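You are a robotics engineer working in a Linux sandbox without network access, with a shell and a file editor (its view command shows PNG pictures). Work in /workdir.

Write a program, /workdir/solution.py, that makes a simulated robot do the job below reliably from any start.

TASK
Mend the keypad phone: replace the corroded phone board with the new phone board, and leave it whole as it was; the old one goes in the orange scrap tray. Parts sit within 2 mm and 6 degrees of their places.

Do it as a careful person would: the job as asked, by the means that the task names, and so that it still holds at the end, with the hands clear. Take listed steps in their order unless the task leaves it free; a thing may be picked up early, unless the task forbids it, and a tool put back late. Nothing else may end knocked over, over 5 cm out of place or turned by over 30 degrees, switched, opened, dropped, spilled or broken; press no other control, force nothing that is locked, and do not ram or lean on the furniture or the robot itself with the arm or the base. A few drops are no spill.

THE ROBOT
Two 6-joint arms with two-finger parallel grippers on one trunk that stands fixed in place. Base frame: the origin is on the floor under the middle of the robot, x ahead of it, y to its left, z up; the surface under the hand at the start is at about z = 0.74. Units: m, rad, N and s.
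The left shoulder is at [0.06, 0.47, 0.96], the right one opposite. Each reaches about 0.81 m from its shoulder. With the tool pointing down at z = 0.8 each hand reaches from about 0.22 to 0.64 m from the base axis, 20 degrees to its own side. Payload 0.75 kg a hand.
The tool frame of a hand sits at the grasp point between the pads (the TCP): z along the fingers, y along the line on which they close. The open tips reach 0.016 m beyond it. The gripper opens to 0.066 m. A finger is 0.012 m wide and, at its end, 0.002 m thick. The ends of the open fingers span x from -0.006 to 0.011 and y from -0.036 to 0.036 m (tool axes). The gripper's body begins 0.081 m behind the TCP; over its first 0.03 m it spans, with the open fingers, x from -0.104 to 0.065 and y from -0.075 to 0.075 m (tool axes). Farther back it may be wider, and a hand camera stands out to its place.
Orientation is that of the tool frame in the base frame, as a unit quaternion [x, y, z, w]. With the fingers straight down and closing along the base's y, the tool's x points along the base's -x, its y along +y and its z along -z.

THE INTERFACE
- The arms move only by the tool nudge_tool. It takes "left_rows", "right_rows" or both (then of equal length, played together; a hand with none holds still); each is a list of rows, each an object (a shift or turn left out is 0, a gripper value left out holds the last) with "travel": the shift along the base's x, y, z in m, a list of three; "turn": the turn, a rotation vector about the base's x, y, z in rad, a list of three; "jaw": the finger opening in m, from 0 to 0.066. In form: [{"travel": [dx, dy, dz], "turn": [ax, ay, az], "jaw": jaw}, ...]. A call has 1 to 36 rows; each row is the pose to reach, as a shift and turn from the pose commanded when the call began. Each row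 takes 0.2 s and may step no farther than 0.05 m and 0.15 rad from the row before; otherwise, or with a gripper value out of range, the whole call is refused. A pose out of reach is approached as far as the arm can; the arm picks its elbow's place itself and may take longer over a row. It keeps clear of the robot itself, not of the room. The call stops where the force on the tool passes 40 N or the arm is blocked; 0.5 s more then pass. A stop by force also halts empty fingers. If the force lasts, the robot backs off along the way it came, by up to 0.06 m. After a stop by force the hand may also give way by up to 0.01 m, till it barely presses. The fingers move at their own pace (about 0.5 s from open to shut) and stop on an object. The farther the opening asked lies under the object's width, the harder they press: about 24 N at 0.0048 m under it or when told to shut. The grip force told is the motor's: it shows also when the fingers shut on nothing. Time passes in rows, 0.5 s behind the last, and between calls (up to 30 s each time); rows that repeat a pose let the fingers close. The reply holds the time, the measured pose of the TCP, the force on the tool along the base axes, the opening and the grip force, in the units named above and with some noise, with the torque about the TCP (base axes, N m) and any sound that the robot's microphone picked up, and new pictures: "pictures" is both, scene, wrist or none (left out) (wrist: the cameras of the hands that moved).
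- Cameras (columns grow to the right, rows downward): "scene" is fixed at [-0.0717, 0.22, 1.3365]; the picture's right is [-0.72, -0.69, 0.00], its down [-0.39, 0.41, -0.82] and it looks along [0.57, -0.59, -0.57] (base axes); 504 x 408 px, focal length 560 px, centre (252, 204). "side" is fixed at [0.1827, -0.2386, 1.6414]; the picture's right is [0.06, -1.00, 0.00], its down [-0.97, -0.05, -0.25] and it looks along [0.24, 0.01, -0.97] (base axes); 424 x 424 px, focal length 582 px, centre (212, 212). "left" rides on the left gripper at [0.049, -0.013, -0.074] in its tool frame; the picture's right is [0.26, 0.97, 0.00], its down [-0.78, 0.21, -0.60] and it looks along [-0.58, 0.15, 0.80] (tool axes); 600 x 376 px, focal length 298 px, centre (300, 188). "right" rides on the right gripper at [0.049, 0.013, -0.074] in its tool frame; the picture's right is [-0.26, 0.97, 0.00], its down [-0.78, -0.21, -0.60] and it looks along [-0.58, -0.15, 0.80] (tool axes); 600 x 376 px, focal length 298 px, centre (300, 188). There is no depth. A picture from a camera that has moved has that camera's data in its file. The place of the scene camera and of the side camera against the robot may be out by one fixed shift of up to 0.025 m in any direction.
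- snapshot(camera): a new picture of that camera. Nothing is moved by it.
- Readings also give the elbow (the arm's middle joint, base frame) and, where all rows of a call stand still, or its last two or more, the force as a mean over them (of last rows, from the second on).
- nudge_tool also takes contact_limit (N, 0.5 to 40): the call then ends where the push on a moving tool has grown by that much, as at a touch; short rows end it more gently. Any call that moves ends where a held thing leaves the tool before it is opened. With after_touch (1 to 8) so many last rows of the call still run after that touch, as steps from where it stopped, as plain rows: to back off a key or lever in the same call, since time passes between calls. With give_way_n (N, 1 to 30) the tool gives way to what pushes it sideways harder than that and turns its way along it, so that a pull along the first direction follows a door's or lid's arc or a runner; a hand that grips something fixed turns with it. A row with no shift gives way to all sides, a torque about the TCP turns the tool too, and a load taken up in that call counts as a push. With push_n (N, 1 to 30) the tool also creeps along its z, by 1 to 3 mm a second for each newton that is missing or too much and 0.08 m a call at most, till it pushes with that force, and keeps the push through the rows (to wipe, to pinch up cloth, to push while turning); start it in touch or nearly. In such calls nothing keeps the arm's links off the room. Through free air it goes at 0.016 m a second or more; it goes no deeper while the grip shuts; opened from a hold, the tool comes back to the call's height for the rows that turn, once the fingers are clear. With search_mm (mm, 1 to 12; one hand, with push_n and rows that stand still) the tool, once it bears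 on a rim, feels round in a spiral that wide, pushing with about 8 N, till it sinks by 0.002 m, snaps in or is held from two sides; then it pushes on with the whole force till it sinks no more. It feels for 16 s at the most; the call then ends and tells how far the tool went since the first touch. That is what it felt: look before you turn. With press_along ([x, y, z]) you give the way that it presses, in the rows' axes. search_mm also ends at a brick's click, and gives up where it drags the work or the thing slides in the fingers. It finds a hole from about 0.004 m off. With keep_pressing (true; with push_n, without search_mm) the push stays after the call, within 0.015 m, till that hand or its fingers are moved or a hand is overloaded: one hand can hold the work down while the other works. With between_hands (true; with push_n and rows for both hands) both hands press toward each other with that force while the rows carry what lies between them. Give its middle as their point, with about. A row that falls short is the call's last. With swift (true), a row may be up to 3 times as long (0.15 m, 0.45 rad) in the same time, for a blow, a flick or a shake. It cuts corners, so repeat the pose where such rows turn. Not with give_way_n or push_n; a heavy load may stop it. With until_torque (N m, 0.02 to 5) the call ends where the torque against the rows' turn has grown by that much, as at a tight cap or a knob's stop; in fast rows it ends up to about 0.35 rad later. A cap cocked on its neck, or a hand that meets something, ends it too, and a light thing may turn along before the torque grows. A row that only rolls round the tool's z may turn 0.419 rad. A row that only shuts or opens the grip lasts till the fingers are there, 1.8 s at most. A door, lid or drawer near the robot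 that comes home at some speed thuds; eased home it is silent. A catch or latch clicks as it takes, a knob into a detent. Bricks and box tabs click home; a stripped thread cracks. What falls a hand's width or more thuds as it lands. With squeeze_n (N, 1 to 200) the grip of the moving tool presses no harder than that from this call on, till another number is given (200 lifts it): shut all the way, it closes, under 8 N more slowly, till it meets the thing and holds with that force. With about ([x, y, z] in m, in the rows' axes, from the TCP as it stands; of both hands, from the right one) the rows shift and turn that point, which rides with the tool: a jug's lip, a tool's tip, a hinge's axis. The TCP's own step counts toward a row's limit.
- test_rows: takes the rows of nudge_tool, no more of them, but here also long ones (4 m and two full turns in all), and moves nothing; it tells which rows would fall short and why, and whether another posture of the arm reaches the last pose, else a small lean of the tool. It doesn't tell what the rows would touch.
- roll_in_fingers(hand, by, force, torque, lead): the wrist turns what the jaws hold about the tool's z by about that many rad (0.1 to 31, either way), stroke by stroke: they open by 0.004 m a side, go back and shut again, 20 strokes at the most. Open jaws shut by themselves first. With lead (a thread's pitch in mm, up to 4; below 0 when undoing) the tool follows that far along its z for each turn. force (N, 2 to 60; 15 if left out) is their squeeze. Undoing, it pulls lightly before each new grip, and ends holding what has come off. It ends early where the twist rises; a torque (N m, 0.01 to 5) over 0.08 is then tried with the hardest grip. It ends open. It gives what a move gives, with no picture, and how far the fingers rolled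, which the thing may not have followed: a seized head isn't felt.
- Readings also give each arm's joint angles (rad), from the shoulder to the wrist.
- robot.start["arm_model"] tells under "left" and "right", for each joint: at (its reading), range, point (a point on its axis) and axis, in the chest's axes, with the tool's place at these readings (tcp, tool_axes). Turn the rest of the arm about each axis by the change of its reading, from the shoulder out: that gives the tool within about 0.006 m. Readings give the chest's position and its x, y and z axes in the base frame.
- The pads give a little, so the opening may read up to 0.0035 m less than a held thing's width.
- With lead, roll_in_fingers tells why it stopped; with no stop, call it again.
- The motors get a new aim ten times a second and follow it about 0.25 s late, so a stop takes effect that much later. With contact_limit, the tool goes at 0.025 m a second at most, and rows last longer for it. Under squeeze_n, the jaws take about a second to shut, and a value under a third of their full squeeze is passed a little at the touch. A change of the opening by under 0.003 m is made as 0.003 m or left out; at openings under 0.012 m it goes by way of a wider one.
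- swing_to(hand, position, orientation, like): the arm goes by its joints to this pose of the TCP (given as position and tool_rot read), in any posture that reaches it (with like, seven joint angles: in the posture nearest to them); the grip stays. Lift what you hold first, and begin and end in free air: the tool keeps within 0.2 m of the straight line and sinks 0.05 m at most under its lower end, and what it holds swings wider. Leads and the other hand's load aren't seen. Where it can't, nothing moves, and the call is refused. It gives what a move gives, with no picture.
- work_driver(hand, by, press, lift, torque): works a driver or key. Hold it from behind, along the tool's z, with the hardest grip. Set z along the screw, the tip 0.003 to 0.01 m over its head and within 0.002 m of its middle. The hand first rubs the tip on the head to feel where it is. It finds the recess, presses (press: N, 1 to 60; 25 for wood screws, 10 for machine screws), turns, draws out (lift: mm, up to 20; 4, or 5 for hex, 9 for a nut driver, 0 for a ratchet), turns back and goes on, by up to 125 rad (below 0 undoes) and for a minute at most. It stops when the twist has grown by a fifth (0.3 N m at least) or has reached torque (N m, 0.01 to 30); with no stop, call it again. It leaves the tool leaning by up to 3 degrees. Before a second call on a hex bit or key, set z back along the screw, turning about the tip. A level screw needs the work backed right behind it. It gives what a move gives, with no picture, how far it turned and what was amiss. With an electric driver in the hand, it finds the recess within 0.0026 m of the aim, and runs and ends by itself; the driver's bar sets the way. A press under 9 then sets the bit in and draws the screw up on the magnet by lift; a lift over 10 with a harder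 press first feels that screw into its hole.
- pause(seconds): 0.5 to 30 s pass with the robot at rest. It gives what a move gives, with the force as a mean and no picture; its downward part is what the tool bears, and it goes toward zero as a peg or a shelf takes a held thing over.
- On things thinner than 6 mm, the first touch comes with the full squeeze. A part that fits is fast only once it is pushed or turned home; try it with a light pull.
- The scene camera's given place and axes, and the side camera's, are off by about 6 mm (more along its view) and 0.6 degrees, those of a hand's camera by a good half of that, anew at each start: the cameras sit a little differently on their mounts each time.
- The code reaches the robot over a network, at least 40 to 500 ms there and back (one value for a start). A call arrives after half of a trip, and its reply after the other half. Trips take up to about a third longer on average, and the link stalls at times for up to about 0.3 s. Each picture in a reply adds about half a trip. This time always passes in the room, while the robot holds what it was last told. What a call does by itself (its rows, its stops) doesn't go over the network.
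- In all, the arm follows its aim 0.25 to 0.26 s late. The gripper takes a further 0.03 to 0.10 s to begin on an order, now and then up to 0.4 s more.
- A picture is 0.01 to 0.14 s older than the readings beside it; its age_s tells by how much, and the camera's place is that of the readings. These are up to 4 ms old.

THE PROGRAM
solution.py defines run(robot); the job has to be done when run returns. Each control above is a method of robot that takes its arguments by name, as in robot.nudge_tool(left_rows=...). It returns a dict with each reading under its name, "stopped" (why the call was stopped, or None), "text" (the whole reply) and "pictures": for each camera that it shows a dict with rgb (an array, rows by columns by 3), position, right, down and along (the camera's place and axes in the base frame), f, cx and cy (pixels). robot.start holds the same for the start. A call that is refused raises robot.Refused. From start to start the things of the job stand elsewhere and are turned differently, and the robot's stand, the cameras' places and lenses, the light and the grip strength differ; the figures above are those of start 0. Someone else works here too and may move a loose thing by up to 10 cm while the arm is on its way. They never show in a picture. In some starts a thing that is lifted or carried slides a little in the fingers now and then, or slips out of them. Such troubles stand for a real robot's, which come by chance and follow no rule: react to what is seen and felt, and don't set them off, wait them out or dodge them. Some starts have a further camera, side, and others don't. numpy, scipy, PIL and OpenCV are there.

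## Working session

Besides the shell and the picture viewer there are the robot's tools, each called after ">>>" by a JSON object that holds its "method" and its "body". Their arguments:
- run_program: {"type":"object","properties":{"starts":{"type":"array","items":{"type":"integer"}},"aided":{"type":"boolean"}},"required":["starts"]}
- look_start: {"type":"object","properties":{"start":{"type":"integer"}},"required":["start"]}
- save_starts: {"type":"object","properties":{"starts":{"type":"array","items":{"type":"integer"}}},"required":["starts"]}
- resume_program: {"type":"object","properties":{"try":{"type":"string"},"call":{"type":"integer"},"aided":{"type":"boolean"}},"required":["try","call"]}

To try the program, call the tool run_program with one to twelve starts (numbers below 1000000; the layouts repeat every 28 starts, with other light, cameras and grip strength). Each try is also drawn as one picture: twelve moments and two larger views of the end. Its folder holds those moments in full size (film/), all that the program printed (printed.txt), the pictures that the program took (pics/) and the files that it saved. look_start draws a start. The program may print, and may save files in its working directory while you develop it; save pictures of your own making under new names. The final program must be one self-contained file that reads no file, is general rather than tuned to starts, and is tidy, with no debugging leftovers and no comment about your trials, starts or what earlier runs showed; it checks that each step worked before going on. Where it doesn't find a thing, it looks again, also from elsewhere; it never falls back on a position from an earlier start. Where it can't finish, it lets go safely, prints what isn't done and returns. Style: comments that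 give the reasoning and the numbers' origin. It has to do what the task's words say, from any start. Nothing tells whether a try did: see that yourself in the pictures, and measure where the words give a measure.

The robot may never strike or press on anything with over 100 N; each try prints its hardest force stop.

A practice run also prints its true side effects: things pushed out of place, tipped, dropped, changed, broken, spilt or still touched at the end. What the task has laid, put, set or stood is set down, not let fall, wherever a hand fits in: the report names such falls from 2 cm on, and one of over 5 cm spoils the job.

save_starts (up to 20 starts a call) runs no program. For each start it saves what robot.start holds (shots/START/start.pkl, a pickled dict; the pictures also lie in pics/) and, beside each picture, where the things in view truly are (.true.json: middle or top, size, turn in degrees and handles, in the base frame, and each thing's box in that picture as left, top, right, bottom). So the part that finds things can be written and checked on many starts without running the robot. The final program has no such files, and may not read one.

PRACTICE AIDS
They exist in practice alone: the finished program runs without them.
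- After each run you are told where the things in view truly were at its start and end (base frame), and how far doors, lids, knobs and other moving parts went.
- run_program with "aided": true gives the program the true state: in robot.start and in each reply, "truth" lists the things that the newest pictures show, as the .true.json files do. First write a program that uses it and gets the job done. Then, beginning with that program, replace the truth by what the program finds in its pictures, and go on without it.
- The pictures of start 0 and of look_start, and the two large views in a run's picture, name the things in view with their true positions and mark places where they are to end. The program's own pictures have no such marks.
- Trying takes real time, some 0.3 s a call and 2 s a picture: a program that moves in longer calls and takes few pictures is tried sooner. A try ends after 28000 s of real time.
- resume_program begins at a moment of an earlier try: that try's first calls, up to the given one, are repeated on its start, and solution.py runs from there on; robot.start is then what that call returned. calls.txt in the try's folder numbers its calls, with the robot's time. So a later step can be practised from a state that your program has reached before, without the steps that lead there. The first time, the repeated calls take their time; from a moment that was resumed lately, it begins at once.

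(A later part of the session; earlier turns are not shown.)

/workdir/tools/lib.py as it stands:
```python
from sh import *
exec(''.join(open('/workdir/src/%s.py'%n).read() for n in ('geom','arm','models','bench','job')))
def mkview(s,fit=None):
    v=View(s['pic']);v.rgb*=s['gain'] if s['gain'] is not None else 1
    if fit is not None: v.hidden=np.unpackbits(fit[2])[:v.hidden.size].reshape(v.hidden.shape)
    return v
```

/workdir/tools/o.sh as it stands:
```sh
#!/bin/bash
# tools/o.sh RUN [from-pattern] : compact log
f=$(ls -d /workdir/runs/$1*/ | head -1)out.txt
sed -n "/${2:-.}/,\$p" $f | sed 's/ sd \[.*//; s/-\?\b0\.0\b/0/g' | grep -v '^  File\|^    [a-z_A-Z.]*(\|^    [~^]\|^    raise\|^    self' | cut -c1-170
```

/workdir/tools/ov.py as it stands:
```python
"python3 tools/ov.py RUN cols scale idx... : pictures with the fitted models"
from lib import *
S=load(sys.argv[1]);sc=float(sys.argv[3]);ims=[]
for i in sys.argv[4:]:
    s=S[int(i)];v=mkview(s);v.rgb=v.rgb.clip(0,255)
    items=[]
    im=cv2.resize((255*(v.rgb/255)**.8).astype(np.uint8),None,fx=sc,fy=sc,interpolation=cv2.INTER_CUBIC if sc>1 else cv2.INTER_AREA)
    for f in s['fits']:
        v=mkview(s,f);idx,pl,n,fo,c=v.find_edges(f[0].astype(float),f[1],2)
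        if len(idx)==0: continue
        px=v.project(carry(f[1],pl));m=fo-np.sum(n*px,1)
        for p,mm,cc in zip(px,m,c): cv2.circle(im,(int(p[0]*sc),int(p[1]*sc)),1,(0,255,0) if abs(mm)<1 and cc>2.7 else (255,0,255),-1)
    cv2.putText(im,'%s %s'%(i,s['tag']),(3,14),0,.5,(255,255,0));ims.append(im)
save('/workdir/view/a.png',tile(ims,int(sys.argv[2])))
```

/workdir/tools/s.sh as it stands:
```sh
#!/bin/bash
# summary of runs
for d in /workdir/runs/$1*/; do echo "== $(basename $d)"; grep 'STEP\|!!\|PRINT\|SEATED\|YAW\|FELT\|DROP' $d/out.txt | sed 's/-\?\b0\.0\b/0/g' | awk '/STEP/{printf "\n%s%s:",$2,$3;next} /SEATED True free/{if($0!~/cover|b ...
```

```bash
cd /workdir; tools/s.sh 062_start115; tools/o.sh 062_start115 "STEP 4" | grep -v "settle\|deepen" | head -150
```

```text
== 062_start115
 <YAW -4.06>
0front: <!! 52 pop None>
1keypad:
2earpiece:
3screen:
4old: <!! 189 None stopped in row 8 (right hand): the held thing left the too> <PRINT c189 a move was stopped in row 8 (right hand): the held thing le> <PRINT c190 the old board has slipped out of the fingers> <PRINT c219 the old board is not found>
5new: T 1.32 [0.1 -0.6 0.9|-0.2 0.3 0]; T free 0.52 [0.8 -0.2 -0.2|0.8 0.4 0.2];
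6old: <PRINT c302 a move was refused: row 1 steps farther than a row can; not> <!! 363 None stopped in row 6 (right hand): the held thing left the too> <PRINT c363 a move was stopped in row 6 (right hand): the held thing le> <PRINT c364 the old board has slipped out of the fingers> <!! 421 None stopped in row 3 (right hand): the held thing left the too> <PRINT c421 a move was stopped in row 3 (right hand): the held thing le> <PRINT c422 the old board has slipped out of the fingers>
7screen: T free 0.56 [1.1 -0.2 -0.1|0.8 0.4 0.3]; T 0.16 [0.1 -0.1 -0.1|-0.4 0.4 -0.1]; f-0.3
8earpiece: <PRINT c518 the earpiece is not seen under the fingers> f-0.2 <FELT 2.5 earpiece> T 0.37 [0.3 -0.2 0.2|-0.7 -0.3 0.2]; f-0.3 f-0.0
9keypad: f0.1 f0.0 T 0.12 [-0.7 -0.5 -0.1|-0.4 -0.2 0]; f-0.1 f0.0 f0.2
10front: T 0.83 [-0.1 -0.2 0.4|0.1 0.3 -0.2]; T free 0.12 [1.2 -0.4 -0.2|0.4 -0.1 -0.5];
11front: <!! 691 snap None> <PRINT c695 The phone is mended and the old board is in the tray.> <PRINT c695 calls 695 pics 147 815s>
STEP 4 old board
    move c167 travel<visit<locate [0 0 45.1|0 0 0] err [0.3 0.3 -0.5|-0.1 0 -0.1] b -1.8 w 47.1
    move c168 travel<visit<locate [-19.4 105.0 0.5|0.4 -1.4 -0.1] err [0.8 0.8 -0.7|-0.3 0.2 -0.1] b -0.9 w 47.1
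  #29 c169 measure<spot<follow phone 319 0.93  d [0.4 -0.2 0.7|-0.3 -0.2 -0.1] hand [-4.0 0.9 68.7|-0.2 0.3 0]
  #29 c169 measure<locate<remove old board 130 0.90  d [0 -0.1 -0.1|0 -0.1 0] hand [0.6 1.0 32.2|-0.2 0.4 0]
    move c170 grip<pick<remove [-0.6 -1.0 -21.7|0.2 -0.4 0] err [1.0 0.3 0.8|-0.2 0.1 0.2] b 1.0 w 52.2
  #30 c171 measure<sight<grip phone 334 0.93  d [-0.1 0.1 -0.1|0 0 0.1] hand [-3.4 0.1 47.8|-0.2 0 0.1]
  #30 c171 measure<spot<follow old board 137 0.92  d [0 0 0|0 -0.1 0] hand [1.1 0.2 11.4|-0.2 0.2 0.1]
    move c174 grip<pick<remove [-0.1 0 -7.9|0 -0.2 0] err [0.7 -0.1 0.5|-0.1 0 0] b 0.3 w 52.2
  #31 c183 measure<sight<close_on phone 306 0.90  d [0.1 -0.1 0.1|0 0 0.1] hand [-4.7 0.2 36.1|0.2 -0.3 -0.1]
  #31 c183 measure<spot<follow old board 131 0.89  d [-0.1 0 -0.1|0 0 0] hand [-0.1 0.3 -0.2|0.2 -0.2 -0.1]
    jaws c184 [0.3 -0.1 0.1|-0.1 -0.2 0] w 42.1 g 22.2 b 1.2
    move c185 pick<remove [0 0 4.0|0 0 0] err [-0.9 -0.4 -0.3|-0.1 0.2 -0.1] b -1.4 w 42.1
    move c186 pick<remove [0.9 0.4 4.3|0.1 -0.2 0.1] err [-1.2 -0.4 -1.5|-0.1 0.2 -0.1] b -1.2 w 42.1
  #32 c187 check_hold<look<remove old board 113 0.87  d [0 0.1 -0.3|-0.2 -0.1 0] hand [0.2 0.1 0.2|0.3 -0.3 -0.1]
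    move c188 travel<visit<lay_aside [0 0 12.4|0 0 0] err [-0.3 -0.2 -1.6|-0.1 0.2 0] b -1.6 w 42.1
   !! 189 None stopped in row 8 (right hand): the held thing left the tool; the commanded pose is now the
PRINT c189 a move was stopped in row 8 (right hand): the held thing left the tool; the commanded pose
PRINT c190 the old board has slipped out of the fingers
    jaws c191 [-0.1 -0.6 3.6|-0.3 0.1 0] w 3.9 g 0.1 b -0.3
    move c192 travel<recover [0 0 13.3|0 0 0] err [-1.0 -0.8 -4.1|-0.2 0.6 0] b -1.2 w 3.9
    move c193 travel<recover [1.0 0.8 4.1|0.7 -0.9 0] err [0.6 -1.1 -0.5|0.1 -0.3 -0.1] b 0.9 w 3.9
    move c194 travel<seek_around<seek [0 0 60.5|1.2 -1.6 0] err [1.3 0.9 4.4|0.3 -0.7 0.2] b -0.3 w 3.9
    move c195 travel<seek_around<seek [-1.9 0.7 -4.4|0.9 -0.6 -0.2] err [-0.7 -1.1 -1.3|-0.1 0.1 -0.2] b 0.6 w 66.0
  #33 c196 measure<spot<seek_around old board 130 0.81 BAD d [-56.5 -35.4 7.3|-0.1 2.0 10.3] hand [56.7 24.0 123.0|2.2 -5.2 -10.7]
  #33 c196 measure<spot<seek_around old board 123 0.77 BAD d [-55.2 -35.2 -2.0|-1.0 0.1 10.8] hand [59.5 21.1 118.9|3.1 -3.3 -11.3]
  #33 c196 measure<spot<seek_around old board 67 0.42 BAD d [-45.5 -33.6 -9.4|-4.2 -6.5 13.7] hand [61.3 12.6 94.2|6.2 3.3 -14.4]
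  #33 c196 measure<spot<seek_around old board 49 0.35 BAD d [-111.3 72.1 -2.6|-1.7 -4.0 25.6] hand [98.6 -124.1 135.9|47.7 -9.2 -27.9]
  #33 c196 measure<spot<seek_around old board 9 0.31 BAD d [72.1 121.2 0.3|-1.9 0.8 -19.3] hand [-71.6 52.2 -51.9|-39.8 -11.1 18.3]
    move c197 travel<seek_around<seek [40.1 -69.2 1.3|-2.4 3.0 0.2] err [1.8 -4.1 -0.3|0.4 -0.2 0] b -1.5 w 66.0
  #34 c198 measure<spot<seek_around old board 171 0.88 BAD d [-57.0 -33.4 5.4|0.4 1.7 11.2] hand [85.0 -57.9 126.9|0 -1.9 -11.5]
  #34 c198 measure<spot<seek_around old board 168 0.87 BAD d [-53.8 -34.8 -1.7|-2.6 -0.2 10.7] hand [86.1 -62.0 116.3|3.0 -0.1 -11.0]
  #34 c198 measure<spot<seek_around old board 112 0.58 BAD d [-42.3 -39.7 -10.1|-12.7 -6.2 8.2] hand [86.3 -66.9 79.7|13.1 6.0 -8.5]
  #34 c198 measure<spot<seek_around old board 93 0.48 BAD d [-72.4 95.6 1.3|-0.9 -1.8 15.9] hand [92.6 -176.6 85.9|46.0 -4.5 -16.6]
  #34 c198 measure<spot<seek_around old board 35 0.18 BAD d [-94.5 109.6 -0.3|4.0 -2.0 29.3] hand [152.0 -49.2 -4.6|-47.7 12.8 -27.8]
    move c199 travel<seek_around<seek [-0.5 144.1 0.3|15.4 -17.8 0] err [-0.6 6.4 3.9|-1.1 -1.5 -0.7] b -0.5 w 66.0
  #35 c200 measure<spot<seek_around old board 44 0.70 BAD d [-3.3 0 2.7|11.0 -4.0 -3.1] hand [46.6 101.8 110.4|4.4 -15.0 3.8]
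  #35 c200 measure<spot<seek_around old board 43 0.67 BAD d [-3.4 -1.7 -9.6|12.3 -2.5 -1.2] hand [46.5 104.7 109.4|2.8 -16.7 2.3]
  #35 c200 measure<spot<seek_around old board 37 0.62 BAD d [-2.2 5.6 -4.2|4.3 12.1 -1.4] hand [19.0 78.9 99.5|10.9 -31.3 3.1]
  #35 c200 measure<spot<seek_around old board 36 0.51 BAD d [14.5 120.3 2.5|-4.3 -2.3 -4.2] hand [60.4 -75.7 192.5|63.9 -13.9 -7.0]
  #35 c200 measure<spot<seek_around old board 0 0.00 BAD d [0 0 0|0 0 0] hand [61.8 250.6 -103.6|-29.9 -18.6 6.5]
    move c201 travel<seek_around<seek [-40.0 -76.1 -3.9|-12.2 16.4 0.3] err [0.7 -3.4 -0.3|0.8 1.1 0.1] b -0.2 w 66.0
  #36 c202 measure<spot<seek_around old board 126 0.78 BAD d [-55.6 -35.1 7.7|0.6 1.1 10.6] hand [58.9 22.4 122.3|2.5 -3.4 -10.7]
  #36 c202 measure<spot<seek_around old board 122 0.76 BAD d [-54.9 -35.0 -2.7|-0.4 0.1 10.8] hand [60.2 19.9 120.2|3.5 -2.5 -11.0]
  #36 c202 measure<spot<seek_around old board 63 0.40 BAD d [-44.1 -33.6 -8.3|-4.9 -7.1 13.8] hand [61.6 9.0 93.5|8.0 4.7 -14.3]
  #36 c202 measure<spot<seek_around old board 71 0.40 BAD d [-50.9 98.3 1.0|3.7 0.5 -163.6] hand [-49.5 112.5 140.4|-47.4 6.1 -18.0]
  #36 c202 measure<spot<seek_around old board 8 0.16 BAD d [71.3 120.5 -0.2|-0.5 1.3 153.2] hand [76.5 -42.0 -49.0|39.4 11.5 25.8]
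    move c203 travel<seek_around<seek [38.7 -67.0 0.3|-3.3 2.0 -0.1] err [1.0 -1.5 2.3|0.4 -0.1 -0.2] b -1.5 w 66.0
  #37 c204 measure<spot<seek_around old board 171 0.88 BAD d [-57.2 -33.3 5.9|0.2 1.8 11.1] hand [84.8 -55.5 128.9|0.2 -1.9 -11.6]
  #37 c204 measure<spot<seek_around old board 168 0.87 BAD d [-54.6 -34.3 -2.1|-2.3 0.3 10.7] hand [85.6 -59.2 120.5|2.7 -0.4 -11.2]
  #37 c204 measure<spot<seek_around old board 113 0.58 BAD d [-42.0 -38.8 -10.0|-11.4 -7.7 7.8] hand [88.7 -63.0 81.6|11.7 7.7 -8.3]
  #37 c204 measure<spot<seek_around old board 93 0.48 BAD d [-72.2 94.7 1.5|-1.6 -1.6 16.0] hand [91.4 -176.7 87.7|46.7 -4.5 -16.8]
  #37 c204 measure<spot<seek_around old board 28 0.44 BAD d [-57.6 26.2 -0.1|-4.6 -8.4 127.6] hand [20.8 -165.3 -22.4|48.2 17.2 50.4]
    move c205 travel<seek_around<seek [0.2 141.4 -2.3|15.4 -18.0 0.2] err [-0.6 5.8 6.7|-0.9 -1.8 -0.6] b 0 w 66.0
  #38 c206 measure<spot<seek_around old board 46 0.74 BAD d [-3.3 -0.4 2.6|-2.8 -4.2 -1.0] hand [51.5 70.2 133.7|17.9 -15.6 -0.5]
  #38 c206 measure<spot<seek_around old board 44 0.72 BAD d [-3.2 3.8 3.9|-1.3 0 -2.9] hand [39.3 71.1 121.8|16.8 -19.5 2.2]
  #38 c206 measure<spot<seek_around old board 39 0.65 BAD d [-2.5 2.8 -6.4|8.5 12.3 0.2] hand [20.7 87.8 98.3|6.6 -32.0 2.5]
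  #38 c206 measure<spot<seek_around old board 35 0.69 BAD d [27.3 121.1 0.6|-7.3 -4.5 -179.6] hand [-17.8 78.2 201.9|-62.7 23.0 -7.2]
  #38 c206 measure<spot<seek_around old board 0 0.00 BAD d [0 0 0|0 0 0] hand [61.9 252.1 -101.2|-29.6 -18.9 6.8]
    move c207 travel<seek_around<seek [59.9 -76.3 -6.7|-1.7 -0.1 -0.1] err [5.1 -4.5 -5.5|-0.1 0.2 -0.2] b -0.9 w 66.0
  #39 c208 measure<spot<seek_around old board 166 0.86 BAD d [-58.7 -33.6 5.3|-0.9 0.5 10.2] hand [165.1 -2.6 120.3|12.3 -21.4 -10.6]
  #39 c208 measure<spot<seek_around old board 166 0.86 BAD d [-56.0 -33.6 -3.5|-2.1 -0.7 10.2] hand [164.6 -4.8 114.0|13.5 -20.3 -11.0]
  #39 c208 measure<spot<seek_around old board 75 0.41 BAD d [-28.2 -33.4 -6.7|-5.1 -15.4 -164.0] hand [-127.9 24.5 100.2|-21.1 25.0 -16.9]
  #39 c208 measure<spot<seek_around old board 74 0.39 BAD d [-66.6 82.7 1.7|-13.7 6.6 26.3] hand [116.3 -182.9 122.7|66.8 -37.6 -32.3]
  #39 c208 measure<spot<seek_around old board 7 0.39 BAD d [122.3 103.8 -0.6|0.6 1.4 -88.1] hand [-81.0 7.4 -53.6|-11.2 -41.0 91.4]
    move c209 travel<seek_around<seek [0 0 5.5|1.1 -1.7 0] err [2.5 1.2 -1.7|-0.3 0 -0.1] b 0.6 w 66.0
    move c210 travel<seek_around<seek [-167.5 4.7 1.7|-13.8 21.6 0.2] err [-1.5 2.0 -6.1|1.2 1.5 0.5] b 0.6 w 66.0
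  #40 c211 measure<spot<seek_around old board 107 0.88 BAD d [-55.1 -35.2 7.9|0.4 1.6 10.8] hand [-2.5 39.0 115.2|0.9 -0.3 -10.6]
  #40 c211 measure<spot<seek_around old board 106 0.88 BAD d [-54.8 -35.1 -2.9|2.0 1.1 10.7] hand [-1.4 42.0 112.9|-0.7 0.3 -10.5]
  #40 c211 measure<spot<seek_around old board 73 0.62 BAD d [-48.5 -34.8 -6.2|0.7 -10.5 11.0] hand [11.0 38.4 90.3|0.6 11.9 -10.9]
  #40 c211 measure<spot<seek_around old board 65 0.54 BAD d [-40.6 84.9 2.8|10.4 1.0 11.9] hand [-14.5 -45.8 151.8|35.8 -4.1 -10.6]
  #40 c211 measure<spot<seek_around old board 0 0.00 BAD d [0 0 0|0 0 0] hand [-40.0 191.9 -59.0|-43.8 1.3 -0.9]
    move c212 travel<seek_around<seek [0 0 6.1|0 0 0] err [1.0 0.7 2.0|0.1 -0.1 -0.1] b -1.3 w 66.0
    move c213 travel<seek_around<seek [159.7 -94.1 -2.0|4.1 -12.1 -0.5] err [-0.4 -1.6 -2.2|-0.5 -0.3 -0.6] b -0.9 w 66.0
  #41 c214 measure<spot<seek_around old board 162 0.84 BAD d [-60.6 -30.9 1.6|0.7 2.3 11.7] hand [139.1 -90.2 132.6|3.1 -13.8 -12.3]
  #41 c214 measure<spot<seek_around old board 160 0.82 BAD d [-52.1 -34.5 -0.3|-2.2 -1.3 10.8] hand [140.2 -89.4 109.2|6.0 -10.1 -11.8]
  #41 c214 measure<spot<seek_around old board 101 0.52 BAD d [-30.7 -43.8 -2.4|-11.9 -8.6 6.4] hand [134.1 -78.5 57.5|16.0 -2.6 -8.6]
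  #41 c214 measure<spot<seek_around old board 97 0.50 BAD d [-89.4 108.9 1.3|6.2 -2.2 16.1] hand [158.8 -211.2 91.2|41.7 -15.1 -20.8]
  #41 c214 measure<spot<seek_around old board 25 0.47 BAD d [-120.7 56.2 0.7|0 -0.9 -140.8] hand [-231.1 97.3 10.6|41.4 -3.1 -34.4]
    move c215 travel<seek_around<seek [-149.6 2.9 2.2|-4.8 11.1 0.5] err [-1.2 1.6 -4.7|0.6 1.1 0] b -0.1 w 66.0
  #42 c216 measure<spot<seek_around old board 144 0.80 BAD d [-53.9 -35.8 11.8|-2.4 -0.8 10.9] hand [-6.5 -56.8 110.7|3.1 1.9 -11.1]
  #42 c216 measure<spot<seek_around old board 140 0.78 BAD d [-53.8 -36.0 0.7|-2.7 -1.6 10.7] hand [-5.0 -57.1 109.6|3.4 2.6 -10.9]
  #42 c216 measure<spot<seek_around old board 104 0.62 BAD d [-49.9 -40.5 -12.5|-10.5 -5.5 9.2] hand [-1.8 -64.6 88.2|11.2 6.6 -9.4]
  #42 c216 measure<spot<seek_around old board 85 0.44 BAD d [-89.8 114.4 4.7|5.7 6.1 -67.7] hand [166.2 -7.1 99.7|33.5 22.1 65.6]
  #42 c216 measure<spot<seek_around old board 15 0.31 BAD d [44.4 70.6 1.5|0.2 0.3 172.3] hand [82.5 -47.8 4.4|44.2 2.3 6.0]
    move c217 travel<seek_around<seek [0 0 4.7|0 0 0] err [0.7 0.6 0|0.2 0 0.1] b -1.6 w 66.0
    move c218 travel<seek_around<seek [2.1 177.8 0|6.7 -7.8 -0.2] err [-2.3 2.5 0.4|-1.2 -0.2 -0.3] b -0.9 w 66.0
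  #43 c219 measure<spot<seek_around old board 99 0.89 BAD d [-57.2 -37.0 6.9|-0.5 0.7 10.0] hand [26.1 125.8 124.4|6.2 -8.1 -10.5]
  #43 c219 measure<spot<seek_around old board 98 0.89 BAD d [-56.3 -34.9 -0.7|2.2 -0.1 10.5] hand [28.1 129.0 113.8|3.5 -7.3 -10.8]
  #43 c219 measure<spot<seek_around old board 63 0.68 BAD d [-95.7 -26.8 5.9|16.6 7.9 5.7] hand [46.9 135.4 54.0|-10.6 -15.0 -4.7]
  #43 c219 measure<spot<seek_around old board 57 0.48 BAD d [-42.9 76.5 6.0|9.9 13.3 15.1] hand [-31.1 31.8 201.9|40.6 -25.3 -11.1]
  #43 c219 measure<spot<seek_around old board 0 0.00 BAD d [0 0 0|0 0 0] hand [-29.6 260.4 -118.4|-38.7 -6.9 1.7]
PRINT c219 the old board is not found
    jaws c221 [-0.3 -0.3 -1.0|-0.1 0 0] w 66.0 g 0 b 1.4
    move c222 travel<recover [0 0 -40.3|-0.3 1.7 -0.3] err [0.3 -2.7 0.9|0.1 0.2 -0.2] b 1.1 w 66.0
    move c223 travel<recover [-0.3 2.7 -20.9|-0.1 -0.2 0.2] err [1.6 -0.9 0.8|0.3 -0.3 0] b 0.6 w 66.0
CHECKPOINT 5 call 224
STEP 5 new board
    move c225 travel<visit<inspect [66.9 -232.7 -1.6|-6.5 5.5 1.5] err [1.5 -4.2 -1.5|0.9 0.2 -0.1] b 0.1 w 66.0
  #44 c226 measure<spot<follow phone 308 0.94  d [0.1 -0.1 -0.3|-0.3 -0.6 -0.6] hand [42.2 -4.0 68.3|1.2 0.8 0.5]
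  #44 c226 measure<inspect<fit phone 307 0.93  d [0 0 0|0 0 0] hand [42.2 -4.0 68.3|1.2 0.9 0.5]
    move c227 study_pins<fit [-46.7 4.3 -20.8|-1.2 -0.9 -0.5] err [-1.2 0.7 -2.0|-0.5 0.2 0.3] b 0 w 66.0
  #45 c228 measure<study_pins<fit phone 248 0.93  d [-0.4 0.2 -0.3|0 0.2 0.3] hand [-5.4 0.5 45.8|-0.4 0.1 -0.1]
    move c229 travel<visit<locate [0 0 24.5|0 0 0] err [-0.1 -0.6 -0.1|-0.2 0.1 0.1] b -1.5 w 66.0
    move c230 travel<visit<locate [-28.9 103.0 0.1|0.7 -0.3 10.8] err [-1.6 2.5 1.9|0.1 -0.1 0.4] b -0.5 w 66.0
  #46 c231 measure<spot<follow new board 259 0.94  d [0.2 2.3 2.8|0.6 1.3 -0.1] hand [-2.7 1.1 62.0|-0.5 -1.4 0.6]
    move c232 grip<pick<fit [1.6 -0.2 -51.5|0.2 1.5 -0.6] err [2.2 0 0.6|0.2 -0.2 0] b -0.2 w 51.5
  #47 c233 measure<spot<follow new board 252 0.87  d [0 -0.3 0.8|-0.1 -0.2 -0.1] hand [2.2 -0.1 10.3|0.3 0 0.1]
    move c236 grip<pick<fit [0 0.4 -7.2|0.1 -0.2 -0.1] err [0.4 0.1 0.7|0 0.1 0.1] b 0.9 w 51.5
  #48 c250 measure<spot<follow new board 251 0.89  d [0.1 -0.1 -0.1|0 -0.2 -0.1] hand [-0.4 0 0.7|0.1 0.2 0.1]
  #49 c261 measure<spot<follow new board 253 0.88  d [-0.3 -0.4 0.2|0 -0.1 -0.1] hand [0.8 0.5 -0.2|0.1 -0.1 0]
    jaws c262 [-0.1 -0.3 0.1|0 0.1 -0.1] w 42.3 g 19.8 b -0.4
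  #50 c263 check_hold<look<pick new board 231 0.87  d [-0.2 0.3 0.4|0.9 0.1 -1.9] hand [0.7 -0.1 -0.5|-0.8 0 1.8]
    move c264 pick<fit [0 0 4.0|0 0 0] err [-1.2 -0.8 -2.6|-0.2 0.2 0] b -0.3 w 42.3
    move c265 pick<fit [1.2 0.8 6.6|0.2 -0.2 0] err [-1.6 -1.3 -4.0|-0.4 0.6 0] b -2.1 w 42.3
  #51 c266 check_hold<look<fit new board 224 0.84  d [0 0 0|0.3 0 -0.1] hand [0.8 -0.1 -0.5|-1.1 0 1.9]
    move c267 travel<insert<fit [0 0 41.4|0 0 0] err [0.2 -0.6 -0.8|-0.1 -0.1 0.1] b -1.8 w 42.3
    move c268 travel<insert<fit [31.9 -102.9 -1.0|-1.1 -1.3 -8.7] err [1.2 -1.3 0|-0.1 -0.2 -0.2] b 0 w 42.3
    move c269 insert<fit [-1.2 1.3 -9.0|0.1 0.2 0.2] err [1.4 0.7 0.7|0.1 -0.2 0] b 0.9 w 42.3
  #52 c270 check_hold<look<see_seat new board 245 0.92  d [0.2 0 0.3|0.1 -0.1 0] hand [0.5 -0.1 -0.8|-1.2 0.1 1.8]
  #52 c270 see_seat<line_up<goes_in phone 86 0.91  d [0 0.1 0.1|0 0 0.1] hand [-2.4 0.5 46.1|-0.9 -0.2 1.8]
  OFF c270 new board [1.5 0.7 10.5|0.2 -0.2 0.1] b 0.9
  #53 c273 check_hold<look<see_seat new board 248 0.93  d [0 0 0.1|-0.1 0 0.1] hand [0.5 -0.1 -0.9|-1.1 0.1 1.8]
  #53 c273 see_seat<line_up<goes_in phone 85 0.90  d [-0.1 -0.2 0.1|0 0 0] hand [-3.2 0.5 41.6|-1.0 0.2 1.8]
  OFF c273 new board [0.7 0.4 6.1|0 0.1 0] b -0.5
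    sink c274 3.1 [-1.0 -0.9 -2.1|-0.2 0.3 0] b 0.7
  #54 c279 check_hold<look<see_seat new board 261 0.98  d [0.1 0 0.2|0 -0.1 0.1] hand [0.4 -0.1 -1.1|-1.1 0.2 1.6]
  #54 c279 see_seat<goes_in<insert phone 133 0.91  d [0 0 -0.3|0 0 0] hand [-4.0 -0.7 36.6|-1.3 0.5 1.7]
  OFF c279 new board [0.1 -0.6 0.9|-0.2 0.3 0] b 6.1
  SEATED True held 1.32 new board [0.1 -0.6 0.9|-0.2 0.3 0]
    slide c280 [2.5 0. ] [1.2 0.1 0.1|-0.2 0.5 0.5] b 4.7
    jaws c282 [0.4 -0.2 0.1|0 -0.2 0.1] w 52.2 g 0 b 0.2
    move c283 let_go<insert<fit [0 0 12.5|0 0 0] err [-0.4 -0.5 -0.6|-0.2 0.3 0] b -1.7 w 52.2
    move c284 travel<visit<inspect [0 0 21.8|0 0 0] err [0 -0.4 -0.2|0 0 0] b -1.2 w 52.2
    move c285 travel<visit<inspect [43.0 1.6 0.2|1.7 -1.5 -2.2] err [-0.4 -0.5 0.2|0.1 0 0] b -0.6 w 52.2
  #55 c286 measure<spot<follow phone 507 0.86  d [0.2 -0.2 -0.8|-0.2 -0.7 -0.4] hand [40.1 -0.3 70.6|0.3 0.5 0.4]
  #55 c286 measure<inspect<fit phone 229 0.88  d [-0.2 -0.2 0.6|0 0.5 0.3] hand [39.7 -0.3 70.3|0.3 0.1 0.2]
  #55 c286 inspect<fit new board 315 0.95  d [0.8 -0.2 -0.2|0.8 0.4 0.2] hand [43.1 0.3 34.3|-0.5 -0.4 0]
  SEATED True free 0.52 new board [0.8 -0.2 -0.2|0.8 0.4 0.2]
CHECKPOINT 6 call 287
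STEP 6 old board
    move c288 travel<seek_around<seek [0 0 59.6|0 0 0] err [-1.0 -0.7 -0.8|-0.2 0.1 -0.2] b -1.7 w 52.2
    move c289 travel<seek_around<seek [-16.7 141.5 0.8|2.4 -3.3 0.2] err [-1.7 3.0 1.3|-0.9 0.2 0.1] b -0.5 w 66.0
  #56 c290 measure<spot<seek_around old board 114 0.75 BAD d [-8.8 0.4 5.1|-25.8 0.3 0.1] hand [6.4 -52.4 114.3|27.4 -3.3 -0.3]
  #56 c290 measure<spot<seek_around old board 113 0.75 BAD d [-8.6 0.4 -6.2|-26.2 0.1 0.1] hand [6.8 -52.9 113.3|27.8 -3.1 -0.3]
  #56 c290 measure<spot<seek_around old board 78 0.55 BAD d [-0.1 2.8 -2.4|-13.6 -13.9 -1.4] hand [21.2 -21.4 89.3|15.3 11.0 1.3]
  #56 c290 measure<spot<seek_around old board 32 0.63 BAD d [-47.0 -38.9 -2.2|5.5 5.7 8.6] hand [58.8 49.8 153.0|40.9 -11.8 -6.4]
  #56 c290 measure<spot<seek_around old board 26 0.55 BAD d [-33.1 95.0 -0.8|-2.0 -0.5 3.8] hand [59.3 100.1 -50.1|-41.5 -0.8 -2.0]
    move c291 travel<seek_around<seek [41.7 -73.0 -1.3|-1.6 2.9 -0.2] err [2.1 -4.7 -0.3|0.6 -0.1 -0.1] b -1.4 w 66.0
  #57 c292 measure<spot<seek_around old board 169 0.87  d [-8.1 2.2 3.9|-25.2 2.0 1.0] hand [45.0 -123.9 82.2|25.8 -2.2 -0.8]
```

```bash
cd /workdir/tools; python3 ov.py 062_start115 2 1 33 35 38 57; cd ..; tools/o.sh 062_start115 "STEP 6" | grep -v "deepen\|seek.*BAD" | sed -n 1,75p | cut -c1-150
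```

```text
STEP 6 old board
    move c288 travel<seek_around<seek [0 0 59.6|0 0 0] err [-1.0 -0.7 -0.8|-0.2 0.1 -0.2] b -1.7 w 52.2
    move c289 travel<seek_around<seek [-16.7 141.5 0.8|2.4 -3.3 0.2] err [-1.7 3.0 1.3|-0.9 0.2 0.1] b -0.5 w 66.0
    move c291 travel<seek_around<seek [41.7 -73.0 -1.3|-1.6 2.9 -0.2] err [2.1 -4.7 -0.3|0.6 -0.1 -0.1] b -1.4 w 66.0
  #57 c292 measure<spot<seek_around old board 169 0.87  d [-8.1 2.2 3.9|-25.2 2.0 1.0] hand [45.0 -123.9 82.2|25.8 -2.2 -0.8]
  HOLD old board 1 [] first 4.3 best 4.3 [13.5 142.6 4.4|-25.2 2.1 0.9] yaw -90 lean 45
    move c293 travel<visit<locate [-99.0 0 10.0|0 0 0] err [-0.7 1.0 -0.3|-0.3 0.1 0.1] b 0.4 w 66.0
    move c296 travel<visit<locate [78.7 74.2 -49.6|3.2 -3.7 -1.5] err [-0.7 1.0 -0.2|-0.3 -0.1 -0.4] b -1.3 w 66.0
    move c297 travel<visit<locate [0.7 -1.0 -19.8|-0.9 1.7 0.4] err [0.1 -1.3 0.3|0.2 -0.2 0.1] b -1.6 w 66.0
  #58 c298 measure<spot<follow old board 121 0.66  d [-0.7 -4.2 0.9|-14.9 -0.1 -0.5] hand [25.0 -39.6 50.5|37.6 29.4 -86.7]
  #58 c298 measure<spot<in_tray scrap tray 106 1.00  d [-0.2 5.6 -0.1|0.3 -0.1 0.9] hand [40.5 -57.8 70.7|4.4 -0.7 -90.0]
    move c299 grip<pick<remove [0.8 -1.2 -20.7|2.2 5.3 -0.4] err [0.4 -1.8 -0.4|0.5 -0.3 0] b -1.4 w 53.1
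  #59 c300 measure<spot<follow old board 119 0.69  d [0.4 0 0.4|0.7 -1.0 -0.7] hand [27.4 -27.6 32.0|35.8 -34.3 85.1]
    move c301 grip<pick<remove [-1.3 4.3 -26.6|0.2 -0.9 0.1] err [-1.0 0.6 -0.8|-0.4 0.3 -0.1] b 0.7 w 53.1
  #60 c302 measure<spot<follow old board 98 0.59  d [0.3 1.0 -0.1|13.6 -0.8 0.1] hand [25.4 -4.0 15.0|25.1 -23.5 87.1]
PRINT c302 a move was refused: row 1 steps farther than a row can; nothing moved
    jaws c304 [0.3 0.2 0.5|0 0 0] w 53.1 g 0.1 b -1.3
    move c305 travel<recover [0 0 46.5|1.2 -1.6 0] err [0.4 0.2 -0.5|-0.2 0 0] b 0.9 w 53.1
    move c306 travel<recover [-0.4 -0.2 0.5|-3.7 -2.5 -0.2] err [1.6 2.8 7.1|0.2 -0.2 0.1] b -1.4 w 53.1
    move c307 travel<seek_around<seek [0 0 52.9|2.5 -3.1 0] err [0.8 -0.2 2.8|-0.2 -0.3 -0.1] b 0.3 w 53.1
    move c308 travel<seek_around<seek [-27.7 -5.7 -2.8|-3.7 5.3 0.2] err [-0.6 0.7 -1.1|0.4 0.3 0.1] b 0.7 w 66.0
    move c310 travel<seek_around<seek [70.7 39.2 1.1|11.9 -16.1 -0.2] err [1.2 1.2 3.5|-0.8 -1.2 -1.2] b -0.9 w 66.0
    move c312 travel<seek_around<seek [-141.2 -1.1 -3.5|-12.6 18.6 1.0] err [0.1 1.2 -0.6|1.1 1.2 0.4] b 0.3 w 66.0
    move c314 travel<seek_around<seek [69.9 -41.2 0.6|0.2 -2.8 -0.4] err [3.0 -2.4 0.7|0 -0.1 -0.4] b -1.3 w 66.0
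    move c316 travel<seek_around<seek [67.0 42.3 -0.7|12.3 -15.7 0.3] err [2.2 0.9 2.9|-0.6 -1.4 -1.0] b -0.8 w 66.0
    move c318 travel<seek_around<seek [-142.2 -0.9 -2.9|-12.8 18.8 0.7] err [-2.0 4.1 -1.6|1.3 1.5 1.1] b 0.8 w 66.0
    move c320 travel<seek_around<seek [72.0 55.9 1.6|13.2 -15.2 -1.5] err [2.6 0.7 3.4|-0.7 -1.2 -1.3] b -0.9 w 66.0
    move c322 travel<seek_around<seek [-2.6 -160.7 -3.4|-13.5 15.2 1.0] err [-0.3 -3.8 -3.0|1.7 1.0 0.2] b -0.2 w 66.0
    move c324 travel<seek_around<seek [0 0 3.0|0 0 0] err [-0.1 0 1.4|0 0 0] b -1.3 w 66.0
    move c325 travel<seek_around<seek [-89.6 163.8 -1.4|1.4 -3.4 -0.3] err [-5.0 1.8 -1.2|-1.4 0.3 0.3] b -1.1 w 66.0
    move c327 travel<seek_around<seek [184.9 -151.9 1.2|4.3 -8.2 -0.3] err [3.5 -2.9 -0.1|0.3 -0.7 -0.8] b -1.1 w 66.0
  #70 c328 measure<spot<seek_around old board 168 0.93  d [0 1.1 5.7|-26.3 0.9 -0.6] hand [92.0 -103.6 88.2|16.3 -34.3 83.7]
  HOLD old board 1 [] first 10.8 best 10.8 [13.7 141.4 6.2|-26.3 0.8 0.1] yaw -90 lean 45
    move c329 travel<visit<locate [-67.0 53.9 -39.9|-2.6 6.4 0.7] err [-2.1 0.3 0.2|0.2 0.5 0.5] b 1.3 w 66.0
    move c330 travel<visit<locate [2.1 -0.3 -20.2|-1.4 1.1 -0.5] err [-1.0 -0.3 -1.2|0.1 0.3 0.2] b -1.3 w 66.0
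  #71 c331 measure<spot<follow old board 121 0.65  d [-0.5 -1.3 0.3|1.0 -1.1 0.1] hand [26.1 -26.0 56.0|23.9 19.8 -89.0]
  #71 c331 measure<spot<in_tray scrap tray 105 1.00  d [0.2 -0.1 0.1|0.1 0 0] hand [39.5 -58.1 69.2|3.8 -0.4 -90.4]
    move c332 grip<pick<remove [0.4 -10.5 -19.3|17.1 2.7 0.9] err [1.5 -0.9 -1.5|0.1 -1.3 -1.1] b 0.3 w 52.9
  #72 c333 measure<spot<follow old board 167 0.97  d [-0.3 0.3 -2.4|-0.5 0 -0.2] hand [28.3 -28.0 34.4|34.6 -36.6 83.8]
    move c334 grip<pick<remove [-1.8 9.7 -27.1|-0.6 1.3 0.9] err [0.7 1.5 -0.1|0.3 0.3 0] b -0.8 w 52.9
  #73 c335 measure<spot<follow old board 156 0.95  d [-0.3 -0.3 0.4|0.3 0 -0.2] hand [27.4 -5.6 14.3|34.8 35.5 -84.7]
    settle 0 calls [1.0 1.0 1.2|0 0.4 0.2] -> [1.0 1.0 1.2|0 0.4 0.2] b -0.8
    move c336 grip<pick<remove [-1.0 0.8 -6.4|0 -0.4 -0.2] err [2.4 -0.1 2.8|0 -0.1 0.1] b 1.1 w 52.9
    settle 9 calls [2.4 -0.6 4.3|0 -0.1 0.1] -> [-0.6 0.1 -0.3|-0.2 -0.2 -0.1] b -0.1
  #74 c347 measure<spot<follow old board 141 0.87  d [0 -0.2 -0.1|0 0 0] hand [25.7 -0.6 7.7|35.1 35.0 -85.0]
    sink c348 1.2 [-0.3 0.1 -0.8|0 0.2 0] b 1.5
    jaws c350 [0.4 0.4 -0.3|0.1 0.1 -0.1] w 46.2 g 7.8 b 2.9
    move c351 pick<remove [0 0 4.0|0 0 0] err [-0.5 -0.7 -1.5|-0.2 0.2 0.1] b -0.6 w 46.2
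    move c352 pick<remove [0.5 0.7 5.5|0.2 -0.2 -0.1] err [-0.5 -0.2 -2.6|-0.1 0.1 0.2] b -1.3 w 46.2
  #75 c353 check_hold<look<remove old board 127 0.96  d [-1.3 0.5 0.3|0.9 0.1 0] hand [26.9 0 6.6|34.6 -34.4 85.0]
    move c354 travel<visit<lay_aside [0 0 58.1|0 0 0] err [-0.2 0 0.3|0 0 0.1] b -1.5 w 46.2
    move c355 travel<visit<lay_aside [-72.8 0 10.0|0 0 0] err [-2.2 1.4 -1.4|-0.2 0.2 0.3] b -0.3 w 46.2
    move c358 travel<visit<lay_aside [58.2 5.4 -8.3|-16.7 -4.5 10.0] err [0 -0.2 -0.2|0 1.2 -0.3] b -0.9 w 46.0
  #76 c359 check_hold<look<visit old board 99 0.75  d [-0.1 0.2 -0.3|0.3 -0.2 -0.1] hand [27.1 -0.1 6.7|34.5 -33.9 85.1]
  #76 c359 check_hold<look<visit old board 101 0.74  d [-0.2 0.4 -1.2|1.9 0.3 0.1] hand [27.1 -0.2 7.9|32.9 -33.2 85.5]
  #76 c359 measure<spot<follow scrap tray 123 0.99  d [0.9 0.4 -0.9|-0.3 0.5 0.2] hand [23.5 -55.5 75.8|2.3 -2.3 -0.5]
    move c360 travel<set_down<lay_aside [-60.1 0 10.0|0 0 0] err [0.2 0.9 -0.3|-0.1 0 0.2] b 0.2 w 46.0
   !! 363 None stopped in row 6 (right hand): the held thing left the tool; the commanded pose is now the
PRINT c363 a move was stopped in row 6 (right hand): the held thing left the tool; the commanded pose
PRINT c364 the old board has slipped out of the fingers
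    jaws c365 [1.0 0.8 -0.3|0.2 -0.2 0] w 14.5 g 0.1 b 0.1
    move c366 travel<recover [0 0 -4.6|-5.5 -6.8 -0.7] err [-2.3 1.9 -5.8|-0.9 0.8 0] b 1.0 w 14.5
    move c367 travel<seek_around<seek [0 0 65.8|1.4 -1.5 0] err [1.4 -1.8 2.6|0.1 -0.2 -0.2] b -1.2 w 14.5
    move c368 travel<seek_around<seek [-27.0 -4.0 -2.6|-3.1 3.9 0.7] err [-1.9 -0.5 -3.0|0.2 0.3 0.2] b 0.8 w 65.8
  #77 c369 measure<spot<seek_around old board 165 0.85  d [0.9 -5.5 11.9|-11.6 2.4 8.2] hand [-8.5 -17.5 113.2|20.2 7.0 -96.7]
  HOLD old board 1 [] first -5.9 best 0 [-1.4 189.6 12.4|-11.6 2.5 7.7] yaw 90 lean 45
    move c370 travel<visit<locate [-31.3 0 10.0|0 0 0] err [0.2 0.6 -0.9|-0.1 0 0.1] b 0.9 w 65.8
    move c373 travel<visit<locate [57.8 5.4 -45.6|4.8 -2.8 -5.9] err [0.6 -1.7 0.8|-0.3 -0.2 -0.7] b -1.0 w 65.8
    move c374 travel<visit<locate [-0.6 1.7 -20.8|0.3 0.2 0.7] err [-1.8 -0.6 -3.0|0.1 0.2 0.3] b 0.9 w 65.8
  #78 c375 measure<spot<follow old board 166 0.87  d [1.1 0.1 -0.7|-9.1 -0.9 -0.1] hand [21.2 -20.1 52.6|33.1 11.9 -89.6]
  #78 c375 measure<spot<in_tray scrap tray 155 0.89  d [5.5 7.9 -9.5|0.3 -0.2 -0.1] hand [17.1 -14.8 77.7|14.9 -1.9 -82.4]
    move c376 grip<pick<remove [6.3 -12.5 -15.2|14.4 15.3 1.9] err [1.2 -0.3 0.7|1.5 -1.2 -1.1] b -0.8 w 52.7
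  #79 c377 measure<spot<follow old board 169 0.87  d [0.5 1.9 -3.4|0.1 0 -0.3] hand [27.2 -29.6 38.0|37.3 35.1 -85.4]
    move c378 grip<pick<remove [-3.4 12.1 -30.0|-1.4 1.2 0.9] err [-2.1 1.5 0.1|-0.2 0.3 0.3] b -1.3 w 52.7
  #80 c379 measure<spot<follow old board 139 0.75  d [-0.7 0.7 -0.1|0.2 0.1 0.5] hand [25.2 -6.7 15.0|34.9 34.9 -85.2]
```

View /workdir/view/a.png

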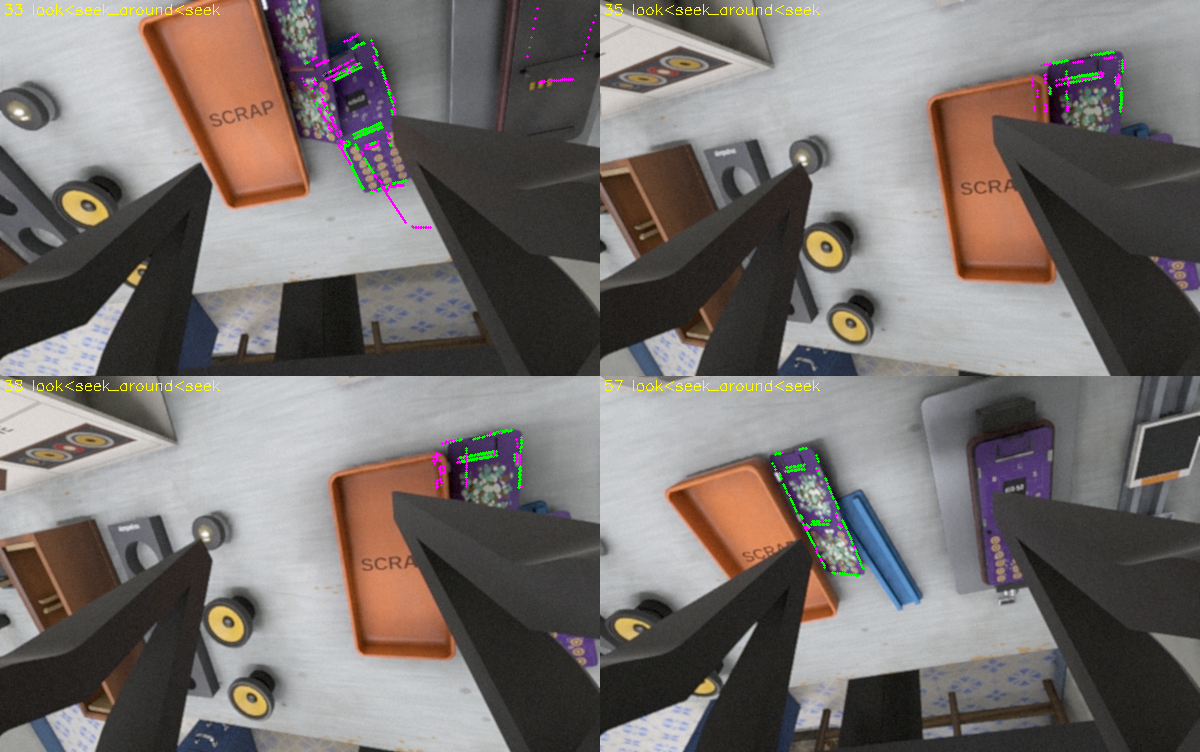

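```bash
cd /workdir; tools/o.sh 062_start115 "STEP 8" | sed -n 1,32p | cut -c1-150; echo; tools/o.sh 062_start112 | grep -B14 -A6 "bears on" | cut -c1-150
```

```text
STEP 8 earpiece
    move c511 travel<overlook<locate [0 0 121.5|0 0 0] err [-0.1 -0.9 -1.4|0.1 0.1 -0.1] b -1.5 w 47.4
    move c512 travel<overlook<locate [1.3 -17.1 1.4|0 0.2 0.1] err [1.0 -2.3 -0.5|0.3 -0.4 -0.5] b 0.6 w 66.0
    move c514 travel<visit<locate [-151.0 22.3 -99.5|-0.3 0.4 0.4] err [1.1 2.1 0.1|-0.3 0.3 0.1] b 0 w 66.0
    move c515 travel<visit<locate [-1.1 -2.1 -20.1|0.3 -0.3 -0.1] err [0.2 0 0|-0.1 0.1 0] b 1.2 w 66.0
  #107 c516 measure<spot<follow earpiece 48 1.00  d [-0.4 1.0 0|0 0 0.1] hand [-0.8 -1.5 69.1|0.3 -1.0 -0.1]
    move c517 grip<pick<fit [-0.4 1.0 -60.3|-0.3 1.0 0.1] err [-0.7 -0.6 -0.8|-0.2 0.1 -0.1] b -0.3 w 25.1
  #108 c518 measure<spot<follow earpiece 2 0.04 BAD d [-4.7 3.5 0|0 0 -5.0] hand [4.4 -3.7 7.9|-0.2 0.1 4.9]
PRINT c518 the earpiece is not seen under the fingers
    jaws c520 [0.1 0.1 0.1|0 0 0] w 25.1 g 0 b -0.3
    move c521 travel<recover [0 0 61.0|0 0 0] err [-0.4 0.7 0.4|0.1 0.3 0.1] b -1.2 w 25.1
    move c522 travel<recover [0.4 -0.7 -0.4|0.5 -1.5 -0.1] err [0.7 0.8 1.1|0.1 0 0.1] b -0.1 w 25.1
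    move c523 travel<visit<inspect [150.5 -1.6 -1.1|-0.1 0 -0.1] err [1.5 -0.8 1.3|0.6 -0.2 -0.2] b -0.6 w 25.1
  #109 c524 measure<spot<follow phone 469 0.90  d [0 -0.1 -0.2|0 0 -0.1] hand [41.5 -0.6 71.5|0.6 -0.2 -0.1]
  #109 c524 measure<inspect<fit phone 155 0.91  d [0.1 0 0.2|0 0 0] hand [41.4 -0.5 71.3|0.5 -0.2 -0.1]
  #109 c524 inspect<fit new board 190 0.90  d [0.6 -0.5 -0.1|0 0 0.1] hand [45.3 -0.1 34.9|0.5 -0.2 -0.2]
  #109 c524 inspect<fit screen 142 1.00  d [0.1 0.1 -0.3|0 0.2 0.1] hand [18.8 -0.2 31.2|0.5 -0.4 -0.3]
  SEATED True free -0.24 screen [0.1 0.1 -0.3|0 0.2 0.1]
    move c525 travel<visit<locate [-151.9 1.7 -1.3|-0.5 0.2 0.4] err [0.2 1.1 0.2|-0.3 -0.1 0.1] b 0.2 w 25.1
  #110 c526 measure<spot<follow earpiece 0 0.00 BAD d [0 0 0|0 0 0] hand [-1.1 0.6 69.2|0.1 -1.2 0.1]
    move c527 travel<overlook<seek_by_change [0 0 119.8|0 0 0] err [0 0.9 0|-0.1 0.1 -0.2] b -1.6 w 25.1
    move c528 travel<overlook<seek_by_change [150.3 -23.1 0|0.4 0 -0.1] err [0.9 -2.4 1.3|0.4 -0.3 0] b -0.7 w 66.0
    settle 1 calls [0 -0.3 1.7|0.1 0.1 0.3] -> [0.2 -0.1 -0.1|0.1 0.1 -0.1] b 0.8
    move c531 travel<seek_by_change<seek [-149.7 76.4 -89.5|-0.4 0.3 0.8] err [-0.4 1.5 -0.5|-0.7 0.2 0.2] b -0.1 w 66.0
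    move c532 travel<seek_by_change<seek [0.4 -1.5 -19.5|0.7 -0.2 -0.2] err [1.0 -1.3 0.7|0.2 0.1 -0.3] b 1.1 w 66.0
  #112 c533 seek_by_change<seek<visit earpiece 48 1.00  d [-1.6 -0.5 -0.1|0 0 0] hand [22.1 -5.0 77.7|0.2 0.1 -0.3]
  #112 c533 seek_by_change<seek<visit earpiece 48 1.00  d [-8.7 3.0 -6.6|0 0 0] hand [19.6 -4.3 72.2|0.2 0.1 -0.3]
  #112 c533 seek_by_change<seek<visit earpiece 47 0.98  d [23.1 24.8 6.4|0 0 -81.6] hand [11.6 -35.6 32.2|0.1 0.2 81.3]
  #112 c533 measure<spot<land phone 13 1.00 BAD d [-0.6 0.7 0.1|0 0 -0.2] hand [-107.6 51.3 80.5|0.2 0.1 0.2]
  #112 c533 measure<spot<land phone 13 1.00 BAD d [-0.6 0.7 0.1|0 0 -0.2] hand [-107.6 51.3 80.5|0.2 0.1 0.2]
  HOLD earpiece 0 [] first 25.2 best 36.8 [-130.1 57.2 2.8|0 0 0.3] yaw 180 lean 0
    move c534 travel<visit<locate [-22.1 5.0 -10.7|-0.2 -0.1 0.3] err [1.0 0.6 0.4|0.1 0.2 0.2] b -0.1 w 66.0

    settle 2 calls [0 -0.3 0.7|0.2 -0.2 0.1] -> [0.2 -0.2 0.3|0.2 -0.3 0.1] b 0.5
  #33 c192 measure<sight<close_on phone 236 0.87  d [0 0 0|0 0 0] hand [-4.7 -0.5 36.5|0.2 -0.1 0.1]
  #33 c192 measure<spot<follow old board 120 0.88  d [0 0 0|0 0 0] hand [-0.2 -0.5 0.2|0.3 -0.2 0]
    jaws c193 [0.2 0.4 0.1|0 -0.1 0] w 42.0 g 24.1 b 0.1
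    move c194 pick<remove [0 0 4.0|0 0 0] err [0.2 0.1 -1.9|0 0.2 0] b -0.9 w 42.0
    move c195 pick<remove [-0.2 -0.1 5.9|0 -0.2 0] err [-1.9 -1.3 -2.5|-0.3 0.7 0.2] b -0.8 w 42.0
  #34 c196 check_hold<look<remove old board 110 0.93  d [0.3 0 0.1|0 -0.2 0.1] hand [-0.2 -0.1 0.2|0.3 -0.1 0]
    move c197 travel<visit<lay_aside [0 0 13.8|0 0 0] err [-2.0 -1.3 -2.1|-0.2 0.5 0] b -1.6 w 42.0
    move c198 travel<visit<lay_aside [23.0 136.7 1.5|0.1 -1.1 -0.1] err [-1.1 0.1 -0.6|-0.6 0 -0.1] b -0.8 w 42.0
  #35 c199 check_hold<look<visit old board 92 0.78  d [0 0.1 0|0.2 0 -0.1] hand [-0.2 -0.1 0.2|0.1 -0.1 0.1]
  #35 c199 check_hold<look<visit old board 94 0.80  d [0 0.1 -0.1|0.3 0.1 -0.1] hand [-0.2 -0.2 0.3|0 -0.2 0.1]
  #35 c199 measure<spot<follow scrap tray 63 0.94  d [3.7 13.1 -7.6|-0.5 1.0 0.6] hand [18.4 -68.8 61.6|-0.1 -1.0 -0.7]
    move c200 travel<set_down<lay_aside [-22.9 68.6 0.4|0.7 -0.1 0.8] err [-3.3 0 1.1|0 0.1 0] b -0.5 w 42.0
    move c201 set_down<lay_aside<remove [5.0 1.9 -49.6|0 -0.1 0] err [2.3 -0.4 1.4|0.4 -0.4 -0.1] b 0.6 w 42.0
PRINT c208 the hand bears on something
    move c210 travel<visit<lay_aside [0 0 51.2|0 0 0] err [-0.9 -1.1 -5.2|-0.2 0.2 -0.1] b -1.8 w 42.0
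    move c211 travel<visit<lay_aside [25.8 -56.4 4.9|-0.2 0.2 0.2] err [-1.8 -2.3 -3.0|0.1 0.3 -0.2] b 0.5 w 42.0
  #36 c212 check_hold<look<visit old board 105 0.89  d [0 0 0|0.1 0.5 0] hand [-0.2 -0.1 0.2|0 -0.6 0.1]
  #36 c212 measure<spot<follow scrap tray 64 1.00  d [5.7 -2.5 -1.6|0.6 -1.5 -1.8] hand [19.7 -54.1 53.5|0 0.8 1.6]
    move c213 travel<set_down<lay_aside [0 0 3.9|0 0 0] err [-0.5 -0.4 -2.7|0 0.1 0] b -1.1 w 42.0
    move c214 travel<set_down<lay_aside [-20.7 55.6 1.7|-0.1 -1.0 -1.5] err [-3.7 1.3 -2.3|-0.7 0.3 0.7] b -1.1 w 42.0
```

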